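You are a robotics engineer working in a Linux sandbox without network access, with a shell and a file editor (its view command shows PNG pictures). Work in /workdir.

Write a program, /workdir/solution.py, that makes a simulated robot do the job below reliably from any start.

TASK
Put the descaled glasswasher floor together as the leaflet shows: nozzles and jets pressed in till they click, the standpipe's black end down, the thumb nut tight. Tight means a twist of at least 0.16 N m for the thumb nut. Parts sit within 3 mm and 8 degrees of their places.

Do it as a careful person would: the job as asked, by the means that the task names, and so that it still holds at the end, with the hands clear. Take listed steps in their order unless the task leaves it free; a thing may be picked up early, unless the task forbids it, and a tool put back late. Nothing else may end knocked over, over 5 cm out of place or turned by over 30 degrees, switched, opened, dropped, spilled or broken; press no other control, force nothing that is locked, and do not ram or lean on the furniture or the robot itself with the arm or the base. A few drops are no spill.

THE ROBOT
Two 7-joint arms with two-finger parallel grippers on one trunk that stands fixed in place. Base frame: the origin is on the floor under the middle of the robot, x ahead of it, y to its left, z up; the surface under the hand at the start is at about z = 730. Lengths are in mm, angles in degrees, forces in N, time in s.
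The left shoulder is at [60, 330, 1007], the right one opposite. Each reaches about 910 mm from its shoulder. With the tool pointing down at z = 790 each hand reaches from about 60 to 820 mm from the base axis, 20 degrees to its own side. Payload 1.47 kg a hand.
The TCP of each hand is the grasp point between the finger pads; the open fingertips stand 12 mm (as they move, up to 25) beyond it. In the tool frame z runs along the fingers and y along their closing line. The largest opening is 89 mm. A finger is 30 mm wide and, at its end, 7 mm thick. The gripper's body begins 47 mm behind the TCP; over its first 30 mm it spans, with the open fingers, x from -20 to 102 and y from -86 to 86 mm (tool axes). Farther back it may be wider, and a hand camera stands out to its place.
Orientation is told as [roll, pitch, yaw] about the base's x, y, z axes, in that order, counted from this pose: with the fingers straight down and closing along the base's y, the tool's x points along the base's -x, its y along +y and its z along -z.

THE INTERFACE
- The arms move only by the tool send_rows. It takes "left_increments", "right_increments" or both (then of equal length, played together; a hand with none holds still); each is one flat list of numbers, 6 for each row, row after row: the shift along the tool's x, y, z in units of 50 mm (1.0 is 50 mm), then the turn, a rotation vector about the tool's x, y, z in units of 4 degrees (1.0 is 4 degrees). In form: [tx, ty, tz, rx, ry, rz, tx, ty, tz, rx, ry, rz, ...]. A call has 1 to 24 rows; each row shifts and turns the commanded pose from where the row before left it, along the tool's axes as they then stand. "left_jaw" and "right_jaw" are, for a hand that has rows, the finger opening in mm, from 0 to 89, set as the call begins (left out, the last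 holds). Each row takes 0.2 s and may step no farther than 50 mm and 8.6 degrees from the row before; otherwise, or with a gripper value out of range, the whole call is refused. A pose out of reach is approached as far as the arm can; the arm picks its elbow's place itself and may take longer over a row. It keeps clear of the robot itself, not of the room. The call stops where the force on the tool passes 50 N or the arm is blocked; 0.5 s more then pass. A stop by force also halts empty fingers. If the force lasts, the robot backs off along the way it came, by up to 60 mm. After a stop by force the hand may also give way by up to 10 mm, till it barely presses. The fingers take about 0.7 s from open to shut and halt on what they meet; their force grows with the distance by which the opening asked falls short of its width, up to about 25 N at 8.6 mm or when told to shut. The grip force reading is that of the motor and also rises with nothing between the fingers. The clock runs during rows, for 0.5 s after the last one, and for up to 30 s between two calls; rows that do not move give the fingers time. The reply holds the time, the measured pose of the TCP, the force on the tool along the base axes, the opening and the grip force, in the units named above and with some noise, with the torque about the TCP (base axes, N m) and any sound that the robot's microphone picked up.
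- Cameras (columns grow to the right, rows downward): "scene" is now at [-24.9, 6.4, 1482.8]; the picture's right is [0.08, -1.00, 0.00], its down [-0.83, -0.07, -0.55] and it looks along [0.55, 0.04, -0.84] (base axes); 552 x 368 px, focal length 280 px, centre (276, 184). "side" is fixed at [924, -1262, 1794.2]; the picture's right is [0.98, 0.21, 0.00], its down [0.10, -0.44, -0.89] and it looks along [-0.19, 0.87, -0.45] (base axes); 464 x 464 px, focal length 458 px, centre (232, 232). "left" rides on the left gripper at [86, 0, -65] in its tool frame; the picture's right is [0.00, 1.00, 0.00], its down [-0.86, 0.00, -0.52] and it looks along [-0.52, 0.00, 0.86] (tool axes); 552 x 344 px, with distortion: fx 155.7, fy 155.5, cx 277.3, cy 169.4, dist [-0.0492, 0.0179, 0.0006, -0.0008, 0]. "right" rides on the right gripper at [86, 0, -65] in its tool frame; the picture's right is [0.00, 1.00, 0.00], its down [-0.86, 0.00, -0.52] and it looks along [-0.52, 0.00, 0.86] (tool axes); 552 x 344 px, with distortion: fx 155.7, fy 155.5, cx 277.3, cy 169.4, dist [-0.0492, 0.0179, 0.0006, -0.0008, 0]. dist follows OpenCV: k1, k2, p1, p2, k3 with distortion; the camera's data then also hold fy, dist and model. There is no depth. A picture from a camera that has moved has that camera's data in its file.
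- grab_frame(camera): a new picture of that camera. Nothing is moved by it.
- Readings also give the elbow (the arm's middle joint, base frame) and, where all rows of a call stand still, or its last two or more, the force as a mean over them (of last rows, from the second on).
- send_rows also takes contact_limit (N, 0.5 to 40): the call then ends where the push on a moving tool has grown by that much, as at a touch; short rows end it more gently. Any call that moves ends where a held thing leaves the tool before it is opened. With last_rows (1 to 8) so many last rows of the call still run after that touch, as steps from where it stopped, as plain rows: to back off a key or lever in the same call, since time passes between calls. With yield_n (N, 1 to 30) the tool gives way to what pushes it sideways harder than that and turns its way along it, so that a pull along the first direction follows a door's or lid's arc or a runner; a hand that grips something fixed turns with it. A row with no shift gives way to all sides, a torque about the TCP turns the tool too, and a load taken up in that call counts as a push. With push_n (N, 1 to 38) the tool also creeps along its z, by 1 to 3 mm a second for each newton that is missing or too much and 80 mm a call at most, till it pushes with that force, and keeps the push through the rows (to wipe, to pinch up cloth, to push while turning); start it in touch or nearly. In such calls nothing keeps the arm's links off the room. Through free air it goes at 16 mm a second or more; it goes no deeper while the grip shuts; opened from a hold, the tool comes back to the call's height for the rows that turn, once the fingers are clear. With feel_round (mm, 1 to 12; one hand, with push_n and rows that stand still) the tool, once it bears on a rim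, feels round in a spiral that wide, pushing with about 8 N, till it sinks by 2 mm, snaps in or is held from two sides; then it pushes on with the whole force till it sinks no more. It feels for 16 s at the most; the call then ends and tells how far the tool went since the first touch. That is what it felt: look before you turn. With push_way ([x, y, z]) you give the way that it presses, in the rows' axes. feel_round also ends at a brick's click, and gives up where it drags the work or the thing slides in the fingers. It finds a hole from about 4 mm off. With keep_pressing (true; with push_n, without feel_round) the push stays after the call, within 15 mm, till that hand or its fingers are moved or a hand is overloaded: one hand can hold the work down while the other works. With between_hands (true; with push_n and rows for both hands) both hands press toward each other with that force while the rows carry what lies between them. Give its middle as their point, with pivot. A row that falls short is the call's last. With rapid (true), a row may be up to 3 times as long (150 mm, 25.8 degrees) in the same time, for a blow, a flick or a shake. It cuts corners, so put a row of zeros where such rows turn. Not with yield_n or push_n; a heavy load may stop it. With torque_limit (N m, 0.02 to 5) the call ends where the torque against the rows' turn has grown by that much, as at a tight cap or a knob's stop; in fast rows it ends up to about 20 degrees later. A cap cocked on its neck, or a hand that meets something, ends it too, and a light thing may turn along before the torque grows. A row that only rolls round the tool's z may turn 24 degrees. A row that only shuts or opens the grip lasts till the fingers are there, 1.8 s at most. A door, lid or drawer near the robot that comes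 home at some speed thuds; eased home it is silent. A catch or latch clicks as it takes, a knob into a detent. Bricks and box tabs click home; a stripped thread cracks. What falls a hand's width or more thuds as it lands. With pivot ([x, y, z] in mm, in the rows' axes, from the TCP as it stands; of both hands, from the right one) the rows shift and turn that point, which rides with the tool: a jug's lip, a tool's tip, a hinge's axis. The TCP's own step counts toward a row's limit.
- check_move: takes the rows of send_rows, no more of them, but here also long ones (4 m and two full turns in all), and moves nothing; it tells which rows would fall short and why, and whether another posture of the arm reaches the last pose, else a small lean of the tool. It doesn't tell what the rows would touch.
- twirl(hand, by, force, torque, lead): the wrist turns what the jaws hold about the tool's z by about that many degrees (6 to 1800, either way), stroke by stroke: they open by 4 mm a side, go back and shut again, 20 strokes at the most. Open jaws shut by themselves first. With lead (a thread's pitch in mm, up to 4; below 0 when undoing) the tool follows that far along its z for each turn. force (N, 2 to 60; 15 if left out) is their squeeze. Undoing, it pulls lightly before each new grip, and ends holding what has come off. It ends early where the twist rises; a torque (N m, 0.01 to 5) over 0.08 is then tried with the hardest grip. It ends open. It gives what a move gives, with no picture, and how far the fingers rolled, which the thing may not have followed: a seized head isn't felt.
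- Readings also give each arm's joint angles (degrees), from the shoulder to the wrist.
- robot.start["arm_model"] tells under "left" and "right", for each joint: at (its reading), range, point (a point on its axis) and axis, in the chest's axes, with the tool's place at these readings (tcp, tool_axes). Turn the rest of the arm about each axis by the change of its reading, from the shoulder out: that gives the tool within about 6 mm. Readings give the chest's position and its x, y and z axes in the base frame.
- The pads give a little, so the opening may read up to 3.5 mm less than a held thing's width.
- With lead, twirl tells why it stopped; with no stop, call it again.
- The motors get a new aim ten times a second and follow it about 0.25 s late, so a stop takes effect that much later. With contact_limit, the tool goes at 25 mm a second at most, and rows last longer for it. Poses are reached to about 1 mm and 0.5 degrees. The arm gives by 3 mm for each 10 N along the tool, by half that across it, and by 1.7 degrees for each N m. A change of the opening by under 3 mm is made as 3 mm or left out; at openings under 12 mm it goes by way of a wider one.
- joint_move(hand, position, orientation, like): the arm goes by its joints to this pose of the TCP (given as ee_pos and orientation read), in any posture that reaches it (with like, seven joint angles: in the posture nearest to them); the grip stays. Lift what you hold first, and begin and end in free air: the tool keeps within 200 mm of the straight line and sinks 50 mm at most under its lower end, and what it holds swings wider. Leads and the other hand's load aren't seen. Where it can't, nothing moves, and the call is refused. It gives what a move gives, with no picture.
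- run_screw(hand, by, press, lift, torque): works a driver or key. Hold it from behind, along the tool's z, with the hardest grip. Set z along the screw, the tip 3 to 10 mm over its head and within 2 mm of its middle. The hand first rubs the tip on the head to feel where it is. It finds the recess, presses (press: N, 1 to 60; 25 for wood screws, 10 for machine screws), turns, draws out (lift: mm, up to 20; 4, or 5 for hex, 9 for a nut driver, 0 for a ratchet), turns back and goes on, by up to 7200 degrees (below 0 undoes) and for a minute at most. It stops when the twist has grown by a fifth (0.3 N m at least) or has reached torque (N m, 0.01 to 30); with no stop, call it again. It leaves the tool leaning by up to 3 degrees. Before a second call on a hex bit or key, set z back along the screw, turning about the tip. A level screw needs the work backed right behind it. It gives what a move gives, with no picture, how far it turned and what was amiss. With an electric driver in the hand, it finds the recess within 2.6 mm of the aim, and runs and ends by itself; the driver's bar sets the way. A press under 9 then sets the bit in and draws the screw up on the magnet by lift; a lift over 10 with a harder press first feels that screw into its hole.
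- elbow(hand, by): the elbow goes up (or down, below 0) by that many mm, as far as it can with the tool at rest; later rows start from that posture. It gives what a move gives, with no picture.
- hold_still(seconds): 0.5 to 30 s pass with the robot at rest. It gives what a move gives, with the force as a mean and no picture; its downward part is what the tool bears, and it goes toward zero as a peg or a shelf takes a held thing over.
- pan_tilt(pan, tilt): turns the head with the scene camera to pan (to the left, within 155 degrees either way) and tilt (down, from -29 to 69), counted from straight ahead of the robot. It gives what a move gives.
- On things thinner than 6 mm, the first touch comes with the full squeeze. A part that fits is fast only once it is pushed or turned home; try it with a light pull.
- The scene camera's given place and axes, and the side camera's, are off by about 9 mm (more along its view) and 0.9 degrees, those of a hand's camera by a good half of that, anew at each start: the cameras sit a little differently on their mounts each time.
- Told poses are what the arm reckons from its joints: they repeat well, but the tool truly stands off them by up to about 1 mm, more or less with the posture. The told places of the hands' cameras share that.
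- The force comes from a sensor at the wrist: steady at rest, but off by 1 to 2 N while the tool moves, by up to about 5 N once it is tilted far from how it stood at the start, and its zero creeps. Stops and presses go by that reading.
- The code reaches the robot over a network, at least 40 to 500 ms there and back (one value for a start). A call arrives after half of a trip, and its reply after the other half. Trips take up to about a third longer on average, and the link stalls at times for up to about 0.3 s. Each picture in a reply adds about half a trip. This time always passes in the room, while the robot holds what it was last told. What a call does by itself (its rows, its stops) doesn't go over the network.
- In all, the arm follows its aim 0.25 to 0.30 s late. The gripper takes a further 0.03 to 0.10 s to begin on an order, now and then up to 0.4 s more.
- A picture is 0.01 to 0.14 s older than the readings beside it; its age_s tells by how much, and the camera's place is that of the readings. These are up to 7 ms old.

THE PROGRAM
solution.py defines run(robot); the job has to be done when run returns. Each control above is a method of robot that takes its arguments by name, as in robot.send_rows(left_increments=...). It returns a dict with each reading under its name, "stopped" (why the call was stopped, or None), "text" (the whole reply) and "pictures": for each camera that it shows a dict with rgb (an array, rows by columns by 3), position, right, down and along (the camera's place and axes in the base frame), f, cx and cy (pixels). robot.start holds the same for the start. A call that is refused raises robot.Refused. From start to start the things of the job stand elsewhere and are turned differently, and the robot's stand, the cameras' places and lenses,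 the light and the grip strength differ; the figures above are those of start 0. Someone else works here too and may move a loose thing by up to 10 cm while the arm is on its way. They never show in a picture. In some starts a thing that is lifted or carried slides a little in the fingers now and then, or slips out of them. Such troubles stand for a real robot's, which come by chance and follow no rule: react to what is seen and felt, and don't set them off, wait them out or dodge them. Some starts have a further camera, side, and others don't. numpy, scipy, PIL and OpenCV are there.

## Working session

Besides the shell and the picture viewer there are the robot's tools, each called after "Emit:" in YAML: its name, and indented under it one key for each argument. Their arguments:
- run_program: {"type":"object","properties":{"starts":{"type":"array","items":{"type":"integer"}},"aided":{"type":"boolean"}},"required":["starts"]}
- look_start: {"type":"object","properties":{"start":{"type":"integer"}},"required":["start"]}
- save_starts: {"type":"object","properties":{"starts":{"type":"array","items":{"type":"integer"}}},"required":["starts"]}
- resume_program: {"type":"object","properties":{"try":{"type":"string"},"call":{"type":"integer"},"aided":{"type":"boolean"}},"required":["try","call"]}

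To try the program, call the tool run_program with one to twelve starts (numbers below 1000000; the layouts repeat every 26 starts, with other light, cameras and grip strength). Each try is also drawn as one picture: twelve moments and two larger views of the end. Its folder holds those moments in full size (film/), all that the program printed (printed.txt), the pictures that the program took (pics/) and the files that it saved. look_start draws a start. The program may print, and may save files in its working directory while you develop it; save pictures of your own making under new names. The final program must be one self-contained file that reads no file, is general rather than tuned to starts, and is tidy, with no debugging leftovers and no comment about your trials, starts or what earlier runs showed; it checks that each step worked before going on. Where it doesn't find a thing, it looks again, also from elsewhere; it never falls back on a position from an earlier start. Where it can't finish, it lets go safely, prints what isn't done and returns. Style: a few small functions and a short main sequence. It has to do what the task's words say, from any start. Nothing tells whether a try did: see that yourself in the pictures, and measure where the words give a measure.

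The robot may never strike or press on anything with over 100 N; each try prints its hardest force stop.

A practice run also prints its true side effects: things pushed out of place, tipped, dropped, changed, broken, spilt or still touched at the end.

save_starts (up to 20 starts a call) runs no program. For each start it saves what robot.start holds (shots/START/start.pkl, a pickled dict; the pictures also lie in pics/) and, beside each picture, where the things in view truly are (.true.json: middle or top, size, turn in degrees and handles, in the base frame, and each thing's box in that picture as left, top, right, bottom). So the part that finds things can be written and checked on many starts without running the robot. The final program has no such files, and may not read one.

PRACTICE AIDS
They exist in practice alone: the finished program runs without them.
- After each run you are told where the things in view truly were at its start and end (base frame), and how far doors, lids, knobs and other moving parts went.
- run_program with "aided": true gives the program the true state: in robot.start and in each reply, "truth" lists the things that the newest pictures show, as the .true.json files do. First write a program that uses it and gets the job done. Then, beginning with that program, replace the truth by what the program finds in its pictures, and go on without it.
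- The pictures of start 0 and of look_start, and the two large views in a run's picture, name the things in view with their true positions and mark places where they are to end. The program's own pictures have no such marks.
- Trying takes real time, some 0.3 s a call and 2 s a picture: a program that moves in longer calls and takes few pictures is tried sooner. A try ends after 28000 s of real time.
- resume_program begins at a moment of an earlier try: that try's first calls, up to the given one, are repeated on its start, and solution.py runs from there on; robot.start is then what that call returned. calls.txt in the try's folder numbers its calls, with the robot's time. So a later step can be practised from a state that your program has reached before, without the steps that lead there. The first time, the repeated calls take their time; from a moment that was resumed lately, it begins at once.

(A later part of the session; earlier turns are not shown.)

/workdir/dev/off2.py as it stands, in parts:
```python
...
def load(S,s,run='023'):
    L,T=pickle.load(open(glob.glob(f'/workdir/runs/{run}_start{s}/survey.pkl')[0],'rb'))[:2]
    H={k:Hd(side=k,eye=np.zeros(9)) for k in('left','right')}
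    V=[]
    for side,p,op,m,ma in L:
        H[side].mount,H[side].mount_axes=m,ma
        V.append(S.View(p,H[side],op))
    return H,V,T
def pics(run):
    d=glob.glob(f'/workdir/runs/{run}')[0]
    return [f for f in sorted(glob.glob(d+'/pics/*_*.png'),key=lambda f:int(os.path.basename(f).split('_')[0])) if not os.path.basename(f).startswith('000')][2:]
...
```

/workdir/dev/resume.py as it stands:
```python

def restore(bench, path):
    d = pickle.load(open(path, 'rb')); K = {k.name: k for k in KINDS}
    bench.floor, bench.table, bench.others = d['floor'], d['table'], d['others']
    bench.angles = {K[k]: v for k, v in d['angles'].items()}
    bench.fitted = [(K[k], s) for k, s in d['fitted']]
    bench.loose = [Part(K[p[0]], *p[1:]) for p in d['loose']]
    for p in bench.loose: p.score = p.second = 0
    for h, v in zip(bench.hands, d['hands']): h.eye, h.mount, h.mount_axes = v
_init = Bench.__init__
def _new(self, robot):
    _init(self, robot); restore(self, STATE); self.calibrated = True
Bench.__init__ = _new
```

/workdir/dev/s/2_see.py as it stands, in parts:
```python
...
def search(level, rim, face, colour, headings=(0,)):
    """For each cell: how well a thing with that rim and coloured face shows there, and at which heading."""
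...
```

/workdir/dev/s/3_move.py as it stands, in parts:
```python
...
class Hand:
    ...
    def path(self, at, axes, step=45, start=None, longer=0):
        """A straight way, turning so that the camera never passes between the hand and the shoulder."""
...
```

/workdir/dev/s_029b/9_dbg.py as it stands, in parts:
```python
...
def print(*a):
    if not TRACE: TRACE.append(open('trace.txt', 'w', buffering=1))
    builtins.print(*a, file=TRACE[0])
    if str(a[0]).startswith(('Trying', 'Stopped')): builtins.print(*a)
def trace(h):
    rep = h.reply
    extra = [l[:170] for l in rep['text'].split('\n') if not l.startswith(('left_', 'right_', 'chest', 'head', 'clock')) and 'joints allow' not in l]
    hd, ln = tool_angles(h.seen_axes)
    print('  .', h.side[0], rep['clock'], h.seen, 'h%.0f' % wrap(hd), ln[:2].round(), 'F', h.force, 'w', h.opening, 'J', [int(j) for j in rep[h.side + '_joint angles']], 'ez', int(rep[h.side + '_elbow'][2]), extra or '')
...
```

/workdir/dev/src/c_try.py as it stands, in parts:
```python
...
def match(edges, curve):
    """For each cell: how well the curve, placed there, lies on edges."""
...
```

View /tmp/a.png

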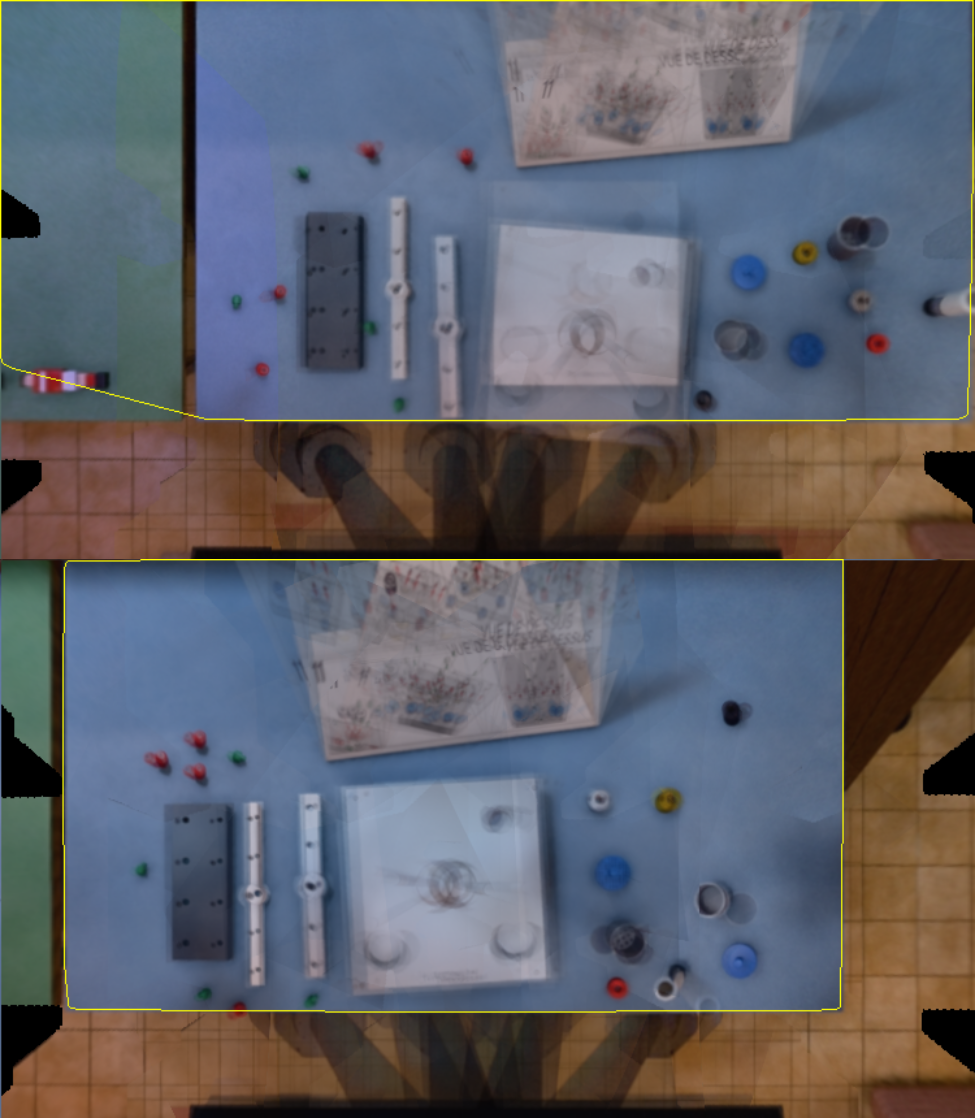

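```bash
cd /workdir/dev && cat > t38.py <<'EOF'
from off2 import *
from PIL import Image
for d in sorted(glob.glob('/workdir/runs/03[01]_*')+glob.glob('/workdir/runs/029_*')):
    P=pics(os.path.basename(d)); out=[]
    for i in (0,2,3,5):
        im=np.array(Image.open(P[i]).convert('RGB'),np.float32)[:260]; im=cv2.GaussianBlur(im,(0,0),0.6)
        t=im[im[...,2]>im[...,0]+12]; q=np.log((t[:,2]+8)/(t[:,1]+8))
        out.append('%3d%% '%(100*len(t)/im[...,0].size)+' '.join('%5.2f'%x for x in np.percentile(q,[5,25,50,90])))
    print(os.path.basename(d)[-7:],' | '.join(out))
EOF
python3 t38.py
```

```text
start12  57% -0.19  0.18  0.23  0.27 |  35%  0.06  0.09  0.18  0.26 |  39%  0.16  0.18  0.19  0.22 |  38%  0.05  0.08  0.19  0.26
start13  51% -0.20 -0.14  0.02  0.28 |  50%  0.08  0.12  0.25  0.30 |  45%  0.17  0.20  0.21  0.25 |  42%  0.06  0.12  0.22  0.26
start14  58% -0.19  0.22  0.25  0.28 |  39%  0.07  0.10  0.21  0.27 |  45%  0.23  0.24  0.25  0.27 |  58%  0.07  0.09  0.17  0.30
start15  54% -0.15 -0.09  0.28  0.31 |  45%  0.08  0.12  0.24  0.33 |  42%  0.23  0.25  0.26  0.30 |  46%  0.07  0.12  0.24  0.41
start16  50% -0.19 -0.15  0.22  0.25 |  40%  0.06  0.09  0.23  0.27 |  43%  0.20  0.22  0.24  0.27 |  54%  0.06  0.09  0.14  0.28
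start17  46% -0.21  0.12  0.16  0.20 |  20%  0.09  0.14  0.16  0.21 |  44%  0.14  0.15  0.16  0.19 |  31%  0.05  0.06  0.16  0.21
start18  56% -0.17 -0.11  0.25  0.29 |  59%  0.01  0.09  0.25  0.30 |  45%  0.19  0.22  0.23  0.27 |  52%  0.05  0.09  0.24  0.32
start19  51% -0.19 -0.13  0.25  0.29 |  36%  0.08  0.11  0.25  0.30 |  48%  0.23  0.24  0.26  0.29 |  41%  0.02  0.09  0.25  0.35
start20  54% -0.23 -0.17  0.21  0.25 |  41%  0.05  0.09  0.21  0.25 |  45%  0.17  0.20  0.21  0.25 |  42%  0.04  0.08  0.21  0.26
start30  56% -0.19 -0.11  0.26  0.31 |  36%  0.09  0.12  0.24  0.31 |  48%  0.21  0.22  0.23  0.27 |  41%  0.07  0.10  0.17  0.29
start32  61% -0.17  0.18  0.23  0.28 |  47%  0.04  0.07  0.15  0.29 |  47%  0.23  0.24  0.25  0.28 |  44%  0.07  0.11  0.21  0.30
start35  47% -0.20 -0.16  0.20  0.23 |  28%  0.07  0.18  0.21  0.25 |  40%  0.18  0.20  0.21  0.24 |  38%  0.08  0.10  0.22  0.28
start17  46% -0.21  0.12  0.16  0.20 |  20%  0.09  0.14  0.16  0.21 |  44%  0.14  0.15  0.16  0.19 |  31%  0.05  0.06  0.16  0.21
start18  56% -0.17 -0.11  0.24  0.29 |  59%  0.06  0.11  0.25  0.30 |  45%  0.19  0.22  0.23  0.27 |  52%  0.05  0.09  0.24  0.33
start21  47% -0.22 -0.18  0.20  0.24 |  39%  0.06  0.19  0.21  0.25 |  43%  0.17  0.19  0.21  0.24 |  42%  0.06  0.13  0.21  0.25
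start22  56% -0.20  0.14  0.24  0.28 |  33%  0.08  0.21  0.25  0.28 |  51%  0.18  0.21  0.22  0.26 |  35%  0.07  0.12  0.23  0.27
start23  51% -0.20 -0.14  0.23  0.28 |  38%  0.08  0.10  0.22  0.28 |  44%  0.19  0.20  0.21  0.25 |  42%  0.06  0.10  0.20  0.27
start24  55% -0.17  0.18  0.25  0.29 |  47%  0.07  0.11  0.21  0.27 |  36%  0.16  0.17  0.18  0.21 |  45%  0.06  0.09  0.19  0.24
start25  51% -0.21 -0.15  0.22  0.26 |  34%  0.07  0.19  0.23  0.28 |  42%  0.19  0.20  0.21  0.25 |  31%  0.09  0.12  0.23  0.27
start27  53% -0.20  0.15  0.21  0.24 |  40%  0.05  0.09  0.18  0.24 |  36%  0.13  0.14  0.14  0.17 |  41%  0.02  0.06  0.16  0.21
start30  56% -0.19 -0.11  0.26  0.31 |  36%  0.09  0.12  0.24  0.31 |  48%  0.21  0.22  0.23  0.27 |  40%  0.07  0.10  0.18  0.29
start32  61% -0.17  0.18  0.23  0.28 |  47%  0.04  0.07  0.15  0.29 |  47%  0.23  0.24  0.25  0.28 |  44%  0.07  0.11  0.22  0.30
start33  54% -0.17  0.17  0.25  0.29 |  45%  0.08  0.10  0.22  0.28 |  40%  0.21  0.22  0.22  0.26 |  43%  0.08  0.11  0.23  0.29
_start6  60% -0.16  0.20  0.28  0.31 |  44%  0.08  0.11  0.19  0.31 |  46%  0.21  0.23  0.24  0.27 |  37%  0.07  0.12  0.22  0.28
start25  50% -0.21 -0.15  0.22  0.26 |  34%  0.07  0.19  0.23  0.28 |  42%  0.19  0.20  0.21  0.25 |  31%  0.09  0.12  0.23  0.27
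start36  52% -0.20 -0.14  0.24  0.29 |  41%  0.06  0.09  0.23  0.30 |  42%  0.18  0.19  0.21  0.24 |  34%  0.04  0.09  0.20  0.26
start37  52% -0.20 -0.15  0.22  0.26 |  41%  0.07  0.17  0.23  0.28 |  46%  0.16  0.19  0.21  0.24 |  45%  0.07  0.10  0.22  0.27
start38  57% -0.15  0.25  0.30  0.34 |  37%  0.11  0.14  0.22  0.36 |  39%  0.25  0.27  0.28  0.31 |  40%  0.09  0.14  0.27  0.36
start39  48% -0.25 -0.21  0.17  0.22 |  38%  0.05  0.18  0.20  0.24 |  44%  0.17  0.20  0.21  0.25 |  41%  0.06  0.12  0.22  0.25
start40  56% -0.18  0.20  0.22  0.26 |  34%  0.06  0.10  0.19  0.25 |  43%  0.17  0.18  0.19  0.21 |  40%  0.06  0.09  0.19  0.24
start41  52% -0.20 -0.14  0.25  0.28 |  39%  0.07  0.09  0.22  0.29 |  42%  0.22  0.24  0.25  0.29 |  38%  0.10  0.13  0.23  0.29
start42  49% -0.15 -0.11  0.23  0.27 |  51%  0.07  0.11  0.23  0.30 |  44%  0.19  0.21  0.22  0.25 |  47%  0.06  0.09  0.21  0.27
start45  53% -0.16 -0.11  0.26  0.30 |  42%  0.08  0.11  0.23  0.30 |  48%  0.19  0.22  0.23  0.26 |  40%  0.00  0.09  0.23  0.53
start46  54% -0.19 -0.14  0.23  0.27 |  43%  0.07  0.11  0.23  0.28 |  46%  0.19  0.22  0.23  0.27 |  42%  0.08  0.11  0.23  0.29
start47  51% -0.20 -0.15  0.08  0.26 |  46%  0.07  0.16  0.24  0.29 |  42%  0.18  0.21  0.23  0.27 |  42%  0.08  0.16  0.24  0.28
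start59  52% -0.23  0.15  0.22  0.25 |  35%  0.06  0.10  0.19  0.25 |  41%  0.20  0.21  0.22  0.26 |  43%  0.09  0.12  0.21  0.28
```

```bash
cd /workdir/dev && python3 - <<'EOF'
import re,glob,numpy as np
rows=[]
for f in sorted(glob.glob('/workdir/runs/03[01]_*/trace.txt')):
    L=[l for l in open(f) if re.match(r'  REST|  LOCATE|Trying|PLAN ',l)]
    for i,l in enumerate(L):
        if l.startswith('  REST'):
            v=np.array(re.search(r'\[(.*)\]',l)[1].split(),float); loc=L[i+1].split()
            two=i>0 and L[i-1].startswith('PLAN')
            bad=i+2<len(L) and L[i+2].startswith('Trying')
            rows.append((loc[1],two,v.min(),bad,f.split('/')[3],L[i+2][:50].strip() if bad else ''))
for k in('nozzle','jet'):
    for two in(False,True):
        r=[x for x in rows if x[0]==k and x[1]==two]
        print(k,two,len(r),np.percentile([x[2] for x in r if not x[3]],[50,90,99,100]),[(x[2],x[4][-2:],x[5][14:30]) for x in r if x[3]])
EOF
grep -h "^STOCK 19\|^STOCK 1[0-8] of 19" ../runs/03[01]_*/trace.txt | python3 -c "
import sys,re,collections
d=collections.defaultdict(list)
for l in sys.stdin:
    for k,x,y,s,t in re.findall(r'(\w+)\((-?\d+),(-?\d+)\) ([\d.]+)/([\d.]+)',l): d[k].append((round(float(s)-float(t),2),float(s),x,y))
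for k,v in d.items(): print(k,sorted(v)[:4])
"
```

```text
nozzle False 91 [ 4. 17. 78. 96.] []
nozzle True 91 [  8.    38.8  129.84 178.  ] [(np.float64(8.0), '33', 'out of reach'), (np.float64(6.0), '38', 'there is no plac'), (np.float64(114.0), '47', 'the fingers miss'), (np.float64(98.0), '47', 'the fingers miss')]
jet False 145 [  3.   20.7  52.  187. ] [(np.float64(399.0), '45', 'the jet is not w')]
jet True 144 [  8.    32.3  106.06 454.  ] [(np.float64(5.0), '17', 'stopped in row 2'), (np.float64(6.0), '21', 'the fingers met '), (np.float64(20.0), '24', 'the fingers miss'), (np.float64(26.0), '32', 'the jet slipped '), (np.float64(18.0), 't6', 'the fingers miss'), (np.float64(28.0), 't6', 'the fingers miss'), (np.float64(8.0), '25', 'the fingers miss'), (np.float64(8.0), '36', 'the fingers met '), (np.float64(9.0), '36', 'the fingers met '), (np.float64(13.0), '36', 'the fingers met '), (np.float64(10.0), '36', 'the fingers met '), (np.float64(15.0), '36', 'the fingers met '), (np.float64(11.0), '36', 'the fingers met '), (np.float64(212.0), '39', 'the jet is not w'), (np.float64(6.0), '47', 'the fingers met '), (np.float64(7.0), '47', 'it found no way ')]
arm [(0.24, 0.43, '750', '234'), (0.27, 0.51, '338', '82'), (0.28, 0.52, '566', '144'), (0.33, 0.58, '566', '146')]
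standpipe [(0.29, 0.5, '586', '-682'), (0.3, 0.45, '518', '-462'), (0.32, 0.55, '586', '-682'), (0.32, 0.76, '792', '-424')]
nozzle [(0.02, 0.34, '476', '600'), (0.03, 0.23, '1048', '-124'), (0.09, 0.27, '288', '368'), (0.1, 0.42, '812', '32')]
nut [(0.07, 0.23, '852', '-360'), (0.18, 0.48, '594', '-566'), (0.22, 0.68, '556', '-330'), (0.25, 0.39, '594', '-560')]
cup [(0.05, 0.22, '482', '-544'), (0.24, 0.44, '484', '-542'), (0.29, 0.48, '482', '-544'), (0.32, 0.54, '560', '-566')]
bush [(0.25, 0.35, '440', '-396'), (0.3, 0.4, '862', '-438'), (0.31, 0.4, '862', '-436'), (0.37, 0.48, '386', '-476')]
lid [(0.06, 0.11, '572', '-568'), (0.08, 0.12, '438', '-342'), (0.08, 0.13, '592', '-548'), (0.12, 0.17, '630', '-538')]
washer [(0.27, 0.5, '530', '-596'), (0.38, 0.41, '382', '-474'), (0.38, 0.42, '646', '-606'), (0.45, 0.48, '766', '-424')]
spacer [(0.0, 0.25, '568', '-558'), (0.04, 0.23, '814', '-376'), (0.18, 0.53, '716', '-488'), (0.19, 0.3, '694', '-310')]
jet [(0.08, 0.25, '806', '48'), (0.09, 0.26, '766', '376'), (0.09, 0.26, '820', '352'), (0.14, 0.25, '826', '416')]
```

```bash
cd /workdir/runs && grep -c "" 0[23]*/trace.txt | wc -l; grep -H "slipped" 0[123]*/trace.txt 0[123]*/printed.txt | grep -v "^0..\_start[0-9]*/printed.txt.*XXX" | sort -u | cut -c1-150; grep -h "^Trying" 02[789]*/trace.txt 03*/trace.txt | sed 's/[0-9]\+/N/g' | cut -c1-80 | sort | uniq -c | sort -rn
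```

```text
36
028_start1/printed.txt:Trying again: the strainer lid slipped out of the fingers
029_start32/printed.txt:Trying again: the nozzle slipped out of the fingers
029_start32/trace.txt:Trying again: the nozzle slipped out of the fingers
030_start17/printed.txt:Trying again: the jet slipped out of the fingers
030_start17/trace.txt:Trying again: the jet slipped out of the fingers
030_start32/printed.txt:Trying again: the jet slipped out of the fingers
030_start32/trace.txt:Trying again: the jet slipped out of the fingers
     11 Trying again: there is no room for the wash arm
      9 Trying again: the nozzle is not where it was
      9 Trying again: it found no way there; nothing moved
      8 Trying again: the strainer lid is not where it was
      8 Trying again: the fingers missed the jet
      8 Trying again: the fingers met something at the jet
      5 Trying again: the floor plate was not found
      5 Trying again: the fingers missed the nozzle
      3 Trying again: the standpipe is not where it was
      3 Trying again: out of reach
      2 Trying again: there is no clear way
      2 Trying again: the strainer lid does not go down
      2 Trying again: the nozzle does not click in
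      2 Trying again: the jet slipped out of the fingers
      2 Trying again: the jet is not where it was
      2 Trying again: the floor plate is not where it was
      2 Trying again: it is not clear how the jet rests
      1 Trying again: there is no place to look from
      1 Trying again: the standpipe does not go down
      1 Trying again: the nozzle slipped out of the fingers
      1 Trying again: the jet does not click in
      1 Trying again: the fingers missed the strainer lid
      1 Trying again: the fingers met something at the nozzle
      1 Trying again: the filter cup is not where it was
      1 Trying again: the bush is not where it was
      1 Trying again: stopped in row N (right hand): the held thing left the tool; the c
      1 Trying again: it is not clear how the nozzle restsgrep: warning: stray \ before _
```

```bash
cd /workdir/runs && for f in 028_start1/printed.txt 029_start32/trace.txt 030_start17/trace.txt 030_start32/trace.txt; do echo == $f; grep -B6 "slipped" $f | cut -c1-230; done; echo; grep -h "HELD" 03[01]*/trace.txt | python3 -c "
import sys,re,numpy as np
for l in sys.stdin:
    v=np.array(re.search(r'\[(.*?)\]',l)[1].split(),float)
    if abs(v).max()>2.2: print(l.strip())
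"; grep -h "  TOUCH \[" 03[01]*/trace.txt | python3 -c "
import sys,re,numpy as np
for l in sys.stdin:
    v=np.array(re.search(r'\[(.*?)\]',l)[1].split(),float)
    if abs(v[2])>2.2: print(l.strip())
"
```

```text
== 028_start1/printed.txt
  LOCATE strainer lid 0 [ 746.93 -226.48   -0.  ] [0.78]
  . r 325.5 [ 745.9 -226.5  800.2] h15 [ 3. -9.] F [-0.1  0.7  0.3] w 30.4 J [-15, 54, 35, 75, -34, 50, 10] ez 1144 
  . r 327.9 [ 746.4 -226.6  770.2] h15 [  3. -10.] F [0.  0.3 0.4] w 30.4 J [-14, 56, 33, 75, -35, 47, 11] ez 1130 
  . r 329.7 [ 746.3 -226.6  770.1] h15 [ 3. -9.] F [0.  0.4 0.5] w 13.7 J [-14, 56, 33, 75, -35, 47, 11] ez 1130 
  WAY 0 175 0
  . r 332.1 [631.8 -28.8 894.9] h31 [ 5. -8.] F [-0.2  0.3  0.3] w 0.0 J [-6, 39, 45, 88, -32, 55, 15] ez 1209 ['stopped in row 6 (right hand): the held thing left the tool; the commanded pose is now the measured one']
Trying again: the strainer lid slipped out of the fingers
== 029_start32/trace.txt
  . l 1170.0 [480.6 209.2 797.3] h-15 [ -3. -10.] F [-0.9  0.   0.2] w 33.5 J [-36, 11, 49, 143, -23, 20, 18] ez 1286 
  . l 1171.9 [479.8 209.1 767.8] h-15 [ -3. -10.] F [-0.7 -0.1  0.2] w 33.5 J [-28, 17, 39, 142, -35, 16, 27] ez 1275 
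  . l 1173.1 [479.8 209.1 767.9] h-15 [ -3. -10.] F [-0.9  0.   0.5] w 17.6 J [-28, 17, 39, 142, -35, 16, 27] ez 1275 
  WAY 50 25 0
  . l 1174.2 [479.4 209.8 817.3] h-15 [ -3. -10.] F [-1.1  0.2  0.2] w 17.6 J [-40, 6, 55, 143, -13, 22, 11] ez 1295 
  . l 1176.4 [500.9   3.9 946. ] h21 [ 4. -9.] F [-0.8 -0.3  0. ] w 0.0 J [-7, 19, 53, 105, -28, 61, 77] ez 1273 ['heard: thud', 'stopped in row 6 (left hand): the held thing left the tool; the commanded pose is now the measured o
Trying again: the nozzle slipped out of the fingers
== 030_start17/trace.txt
  . l 994.4 [619.57 170.79 837.8 ] h90 [-45.   0.] F [ 0.8 -0.3  0. ] w 30.8 J [-13, 33, 17, 103, 45, 53, 60] ez 1224 ['heard: thud', 'stopped in row 2 (right hand): the held thing left the tool; the commanded pose is now the meas
Trying again: stopped in row 2 (right hand): the held thing left the tool; the commanded pose is now the measured one
  . l 996.6 [619.67 199.19 866.  ] h90 [-45.   0.] F [ 0.5 -0.1  0.1] w 30.8 J [-15, 30, 16, 102, 44, 58, 61] ez 1234 
  WAY 0 0 0
  . l 1000.5 [399.87 450.19 999.9 ] h0 [ 0. -0.] F [ 0.4 -0.6 -0.1] w 30.8 J [-24, -22, 4, 133, 1, 68, -21] ez 1298 
  . r 1003.0 [620.01 123.42 903.7 ] h-4 [ 45. -11.] F [0.8 0.5 1.6] w 0.0 J [17, 37, 21, 92, 45, 25, -2] ez 1211 
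Trying again: the jet slipped out of the fingers
== 030_start32/trace.txt
  . l 1107.1 [619.48 213.87 880.  ] h90 [-45.  -0.] F [-0.6 -0.1  0.4] w 30.8 J [-32, 31, 34, 104, 34, 55, 67] ez 1234 
  WAY 0 0 0
  . l 1110.8 [ 399.18  449.77 1000.3 ] h0 [ 0. -0.] F [-1.1 -0.2  0.5] w 30.8 J [-46, -25, 23, 133, 10, 69, -28] ez 1293 
  . l 1112.1 [ 400.28  450.87 1000.1 ] h0 [ 0. -0.] F [-0.7 -0.2  0.5] w 30.8 J [-18, -22, 0, 133, 0, 68, -19] ez 1298 
  WAY 0 0 0
  . r 1114.8 [501.42   4.01 919.1 ] h41 [ 7. -8.] F [-0.1  0.   0.5] w 0.0 J [33, 11, 3, 113, 0, 44, -3] ez 1282 ['stopped in row 9 (right hand): the held thing left the tool; the commanded pose is now the measured one']
Trying again: the jet slipped out of the fingers

HELD nozzle [-0.27 -2.21] [0.73]
HELD strainer lid [ 4.15 -0.26] [0.63]
HELD nozzle [-0.19  2.28] [0.85]
HELD strainer lid [ 5.94 -0.72] [0.51]
HELD nozzle [ 0.54 -2.26] [0.3]
HELD nozzle [-0.64  2.54] [0.48]
HELD nozzle [-0.3  -2.26] [0.72]
HELD nozzle [-0.24 -2.24] [0.58]
TOUCH [-0.32  0.19  2.3 ] [-0.1 -0.2  0.1]
TOUCH [0.39 0.53 2.42] [ 0.3 -0.3  0.5]
TOUCH [-0.13  0.42  2.42] [0.6 0.1 0.6]
TOUCH [0.22 0.41 2.32] [ 0.4 -0.2  0.7]
TOUCH [0.2  0.62 2.32] [1.  0.4 0.7]
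TOUCH [-0.23  0.08  2.22] [0.2 0.3 1. ]
TOUCH [0.18 0.62 2.22] [-0.3 -0.1  0.3]
```

```bash
cd /workdir/dev && cat > t39.py <<'EOF'
import numpy as np
norm=np.linalg.norm
d=np.load('/tmp/kin.npz'); at,axes,J,sh=d['at'],d['axes'],d['J'],d['sh']
def heading_of(v): return np.degrees(np.arctan2(v[1], v[0]))
tool=axes[...,2]; fl=at-247*tool-sh
aside=fl-np.sum(fl*tool,1,keepdims=True)*tool
wrist=fl-76*aside/norm(aside,axis=1,keepdims=True); stretch=norm(wrist,axis=1)
dip=np.degrees(np.arccos(np.clip((stretch**2+34400)/(702*stretch),-1,1))-np.arcsin(wrist[...,2]/stretch))+13
lean=np.degrees(np.arccos(-tool[...,2])); off=np.radians(heading_of(tool.T)-heading_of(wrist.T))
for k in (0.5,0.7):
  bend=90-dip+lean*(k*abs(np.sin(off))-np.cos(off))
  for lo,hi in ((-90,-1),(-1,5),(5,10),(10,15),(15,20),(20,25),(25,30),(30,40),(40,99)):
    m=(J[:,5]>=lo)&(J[:,5]<hi); print(k,lo,hi,m.sum(),np.percentile(bend[m],[0,10,50,90,100]).round())
EOF
python3 t39.py; cat t17.py; cat t30.py | head -50
```

```text
0.5 -90 -1 134 [-29. -17. -13.  -3.  69.]
0.5 -1 5 106 [-26. -11.  -0.   5.  12.]
0.5 5 10 98 [-31.   0.   7.  14.  24.]
0.5 10 15 189 [ 2.  6. 13. 18. 27.]
0.5 15 20 292 [nan nan nan nan nan]
0.5 20 25 591 [-13.  17.  23.  30.  44.]
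0.5 25 30 841 [nan nan nan nan nan]
0.5 30 40 3643 [nan nan nan nan nan]
0.5 40 99 15175 [nan nan nan nan nan]
0.7 -90 -1 134 [-28. -15. -11.  -1.  69.]
0.7 -1 5 106 [-26.  -8.   1.   9.  15.]
0.7 5 10 98 [-31.   2.   8.  18.  31.]
0.7 10 15 189 [ 5.  9. 13. 22. 34.]
0.7 15 20 292 [nan nan nan nan nan]
0.7 20 25 591 [-9. 19. 24. 36. 61.]
0.7 25 30 841 [nan nan nan nan nan]
0.7 30 40 3643 [nan nan nan nan nan]
0.7 40 99 15175 [nan nan nan nan nan]
from off2 import *
import time
S=mod()
exec(open('resume.py').read(), S.__dict__)
def bench(path):
    b=S.Bench.__new__(S.Bench); hs=[]
    for side in('left','right'):
        h=S.Hand.__new__(S.Hand); h.side=side; h.sign=1 if side=='left' else -1
        h.shoulder=np.array([60,330*h.sign,1007.]); h.home=np.array([400,450*h.sign,1000.]); h.at=h.seen=h.home; h.axes=h.seen_axes=S.tool_axes(0); h.grip=None; h.fallen={}; h.opening=70; h.joints=[0,0,0,0,0,68,0]; hs.append(h)
    b.left,b.right=b.hands=hs
    S.restore(b,path); return b
if __name__=='__main__':
  b=bench(sys.argv[1]); print(b.floor)
  for kind in S.KINDS:
    while b.open_spots(kind):
        t=time.time(); ways=S.ways_to_fit(b,kind); t1=time.time()
        plans=[(S.best_plan(b,S.Room(b.blocks(without=[p])),p,ways),p) for p in b.loose if p.kind is kind]
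        (c,take,opt),p=min(plans,key=lambda r:r[0][0])
        print(kind.name,'(%d,%d)'%(p.x,p.y),'cost %.1f'%c,'minway %.1f'%min(w[0] for w in ways),take[1].hand.side,'lean',take[1].lean,'take %.1f h%d gap%d'%(take[0],take[2].heading,take[3]),'fit %.1f'%opt[0],opt[2],round(opt[3]),'t %.1f %.1f'%(t1-t,time.time()-t1))
        b.loose.remove(p); b.fitted.append((kind,opt[2]))
        if kind.bar: b.angles[kind]=opt[3]
    if kind is S.NOZZLE: b.angles[S.WASH]=b.floor[2]
    if kind is S.JET: b.angles[S.RINSE]=b.floor[2]+90
from t17 import *
def follow(self,poses,jaw=None,**o):
    self.at,self.axes=poses[-1]; self.seen,self.seen_axes=poses[-1]
    if jaw is not None: self.opening=jaw
    return True
S.Hand.follow=follow; S.Bench.park=lambda s,h:None; S.print=print
for run,kind,st in (('17',S.WASH,6),('18',S.WASH,6),('32',S.NOZZLE,9)):
  b=bench(f'../runs/029_start{run}/state{st}.pkl')
  for p in [p for p in b.loose if p.kind is kind]:
    ways=S.ways_to_fit(b,kind); t=time.time()
    _,(c,g,pl,gap),opt=S.plan_take(b,p,ways); print(run,p.x,p.y,p.tilt,'take',c,g.hand.side,g.lean,gap,opt and opt[0],time.time()-t)
    if opt: continue
    g.hand.follow([g.pose(pl.origin,pl.frame)],jaw=g.width); g.hand.grip=g; b.loose.remove(p); t=time.time()
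    S.set_down(b,g); p=b.loose[-1]; print('plan',S.best_plan(b,S.Room(b.blocks(without=[p])),p,ways)[0],time.time()-t)/workdir/dev/t39.py:9: RuntimeWarning: invalid value encountered in arccos
  lean=np.degrees(np.arccos(-tool[...,2])); off=np.radians(heading_of(tool.T)-heading_of(wrist.T))
```

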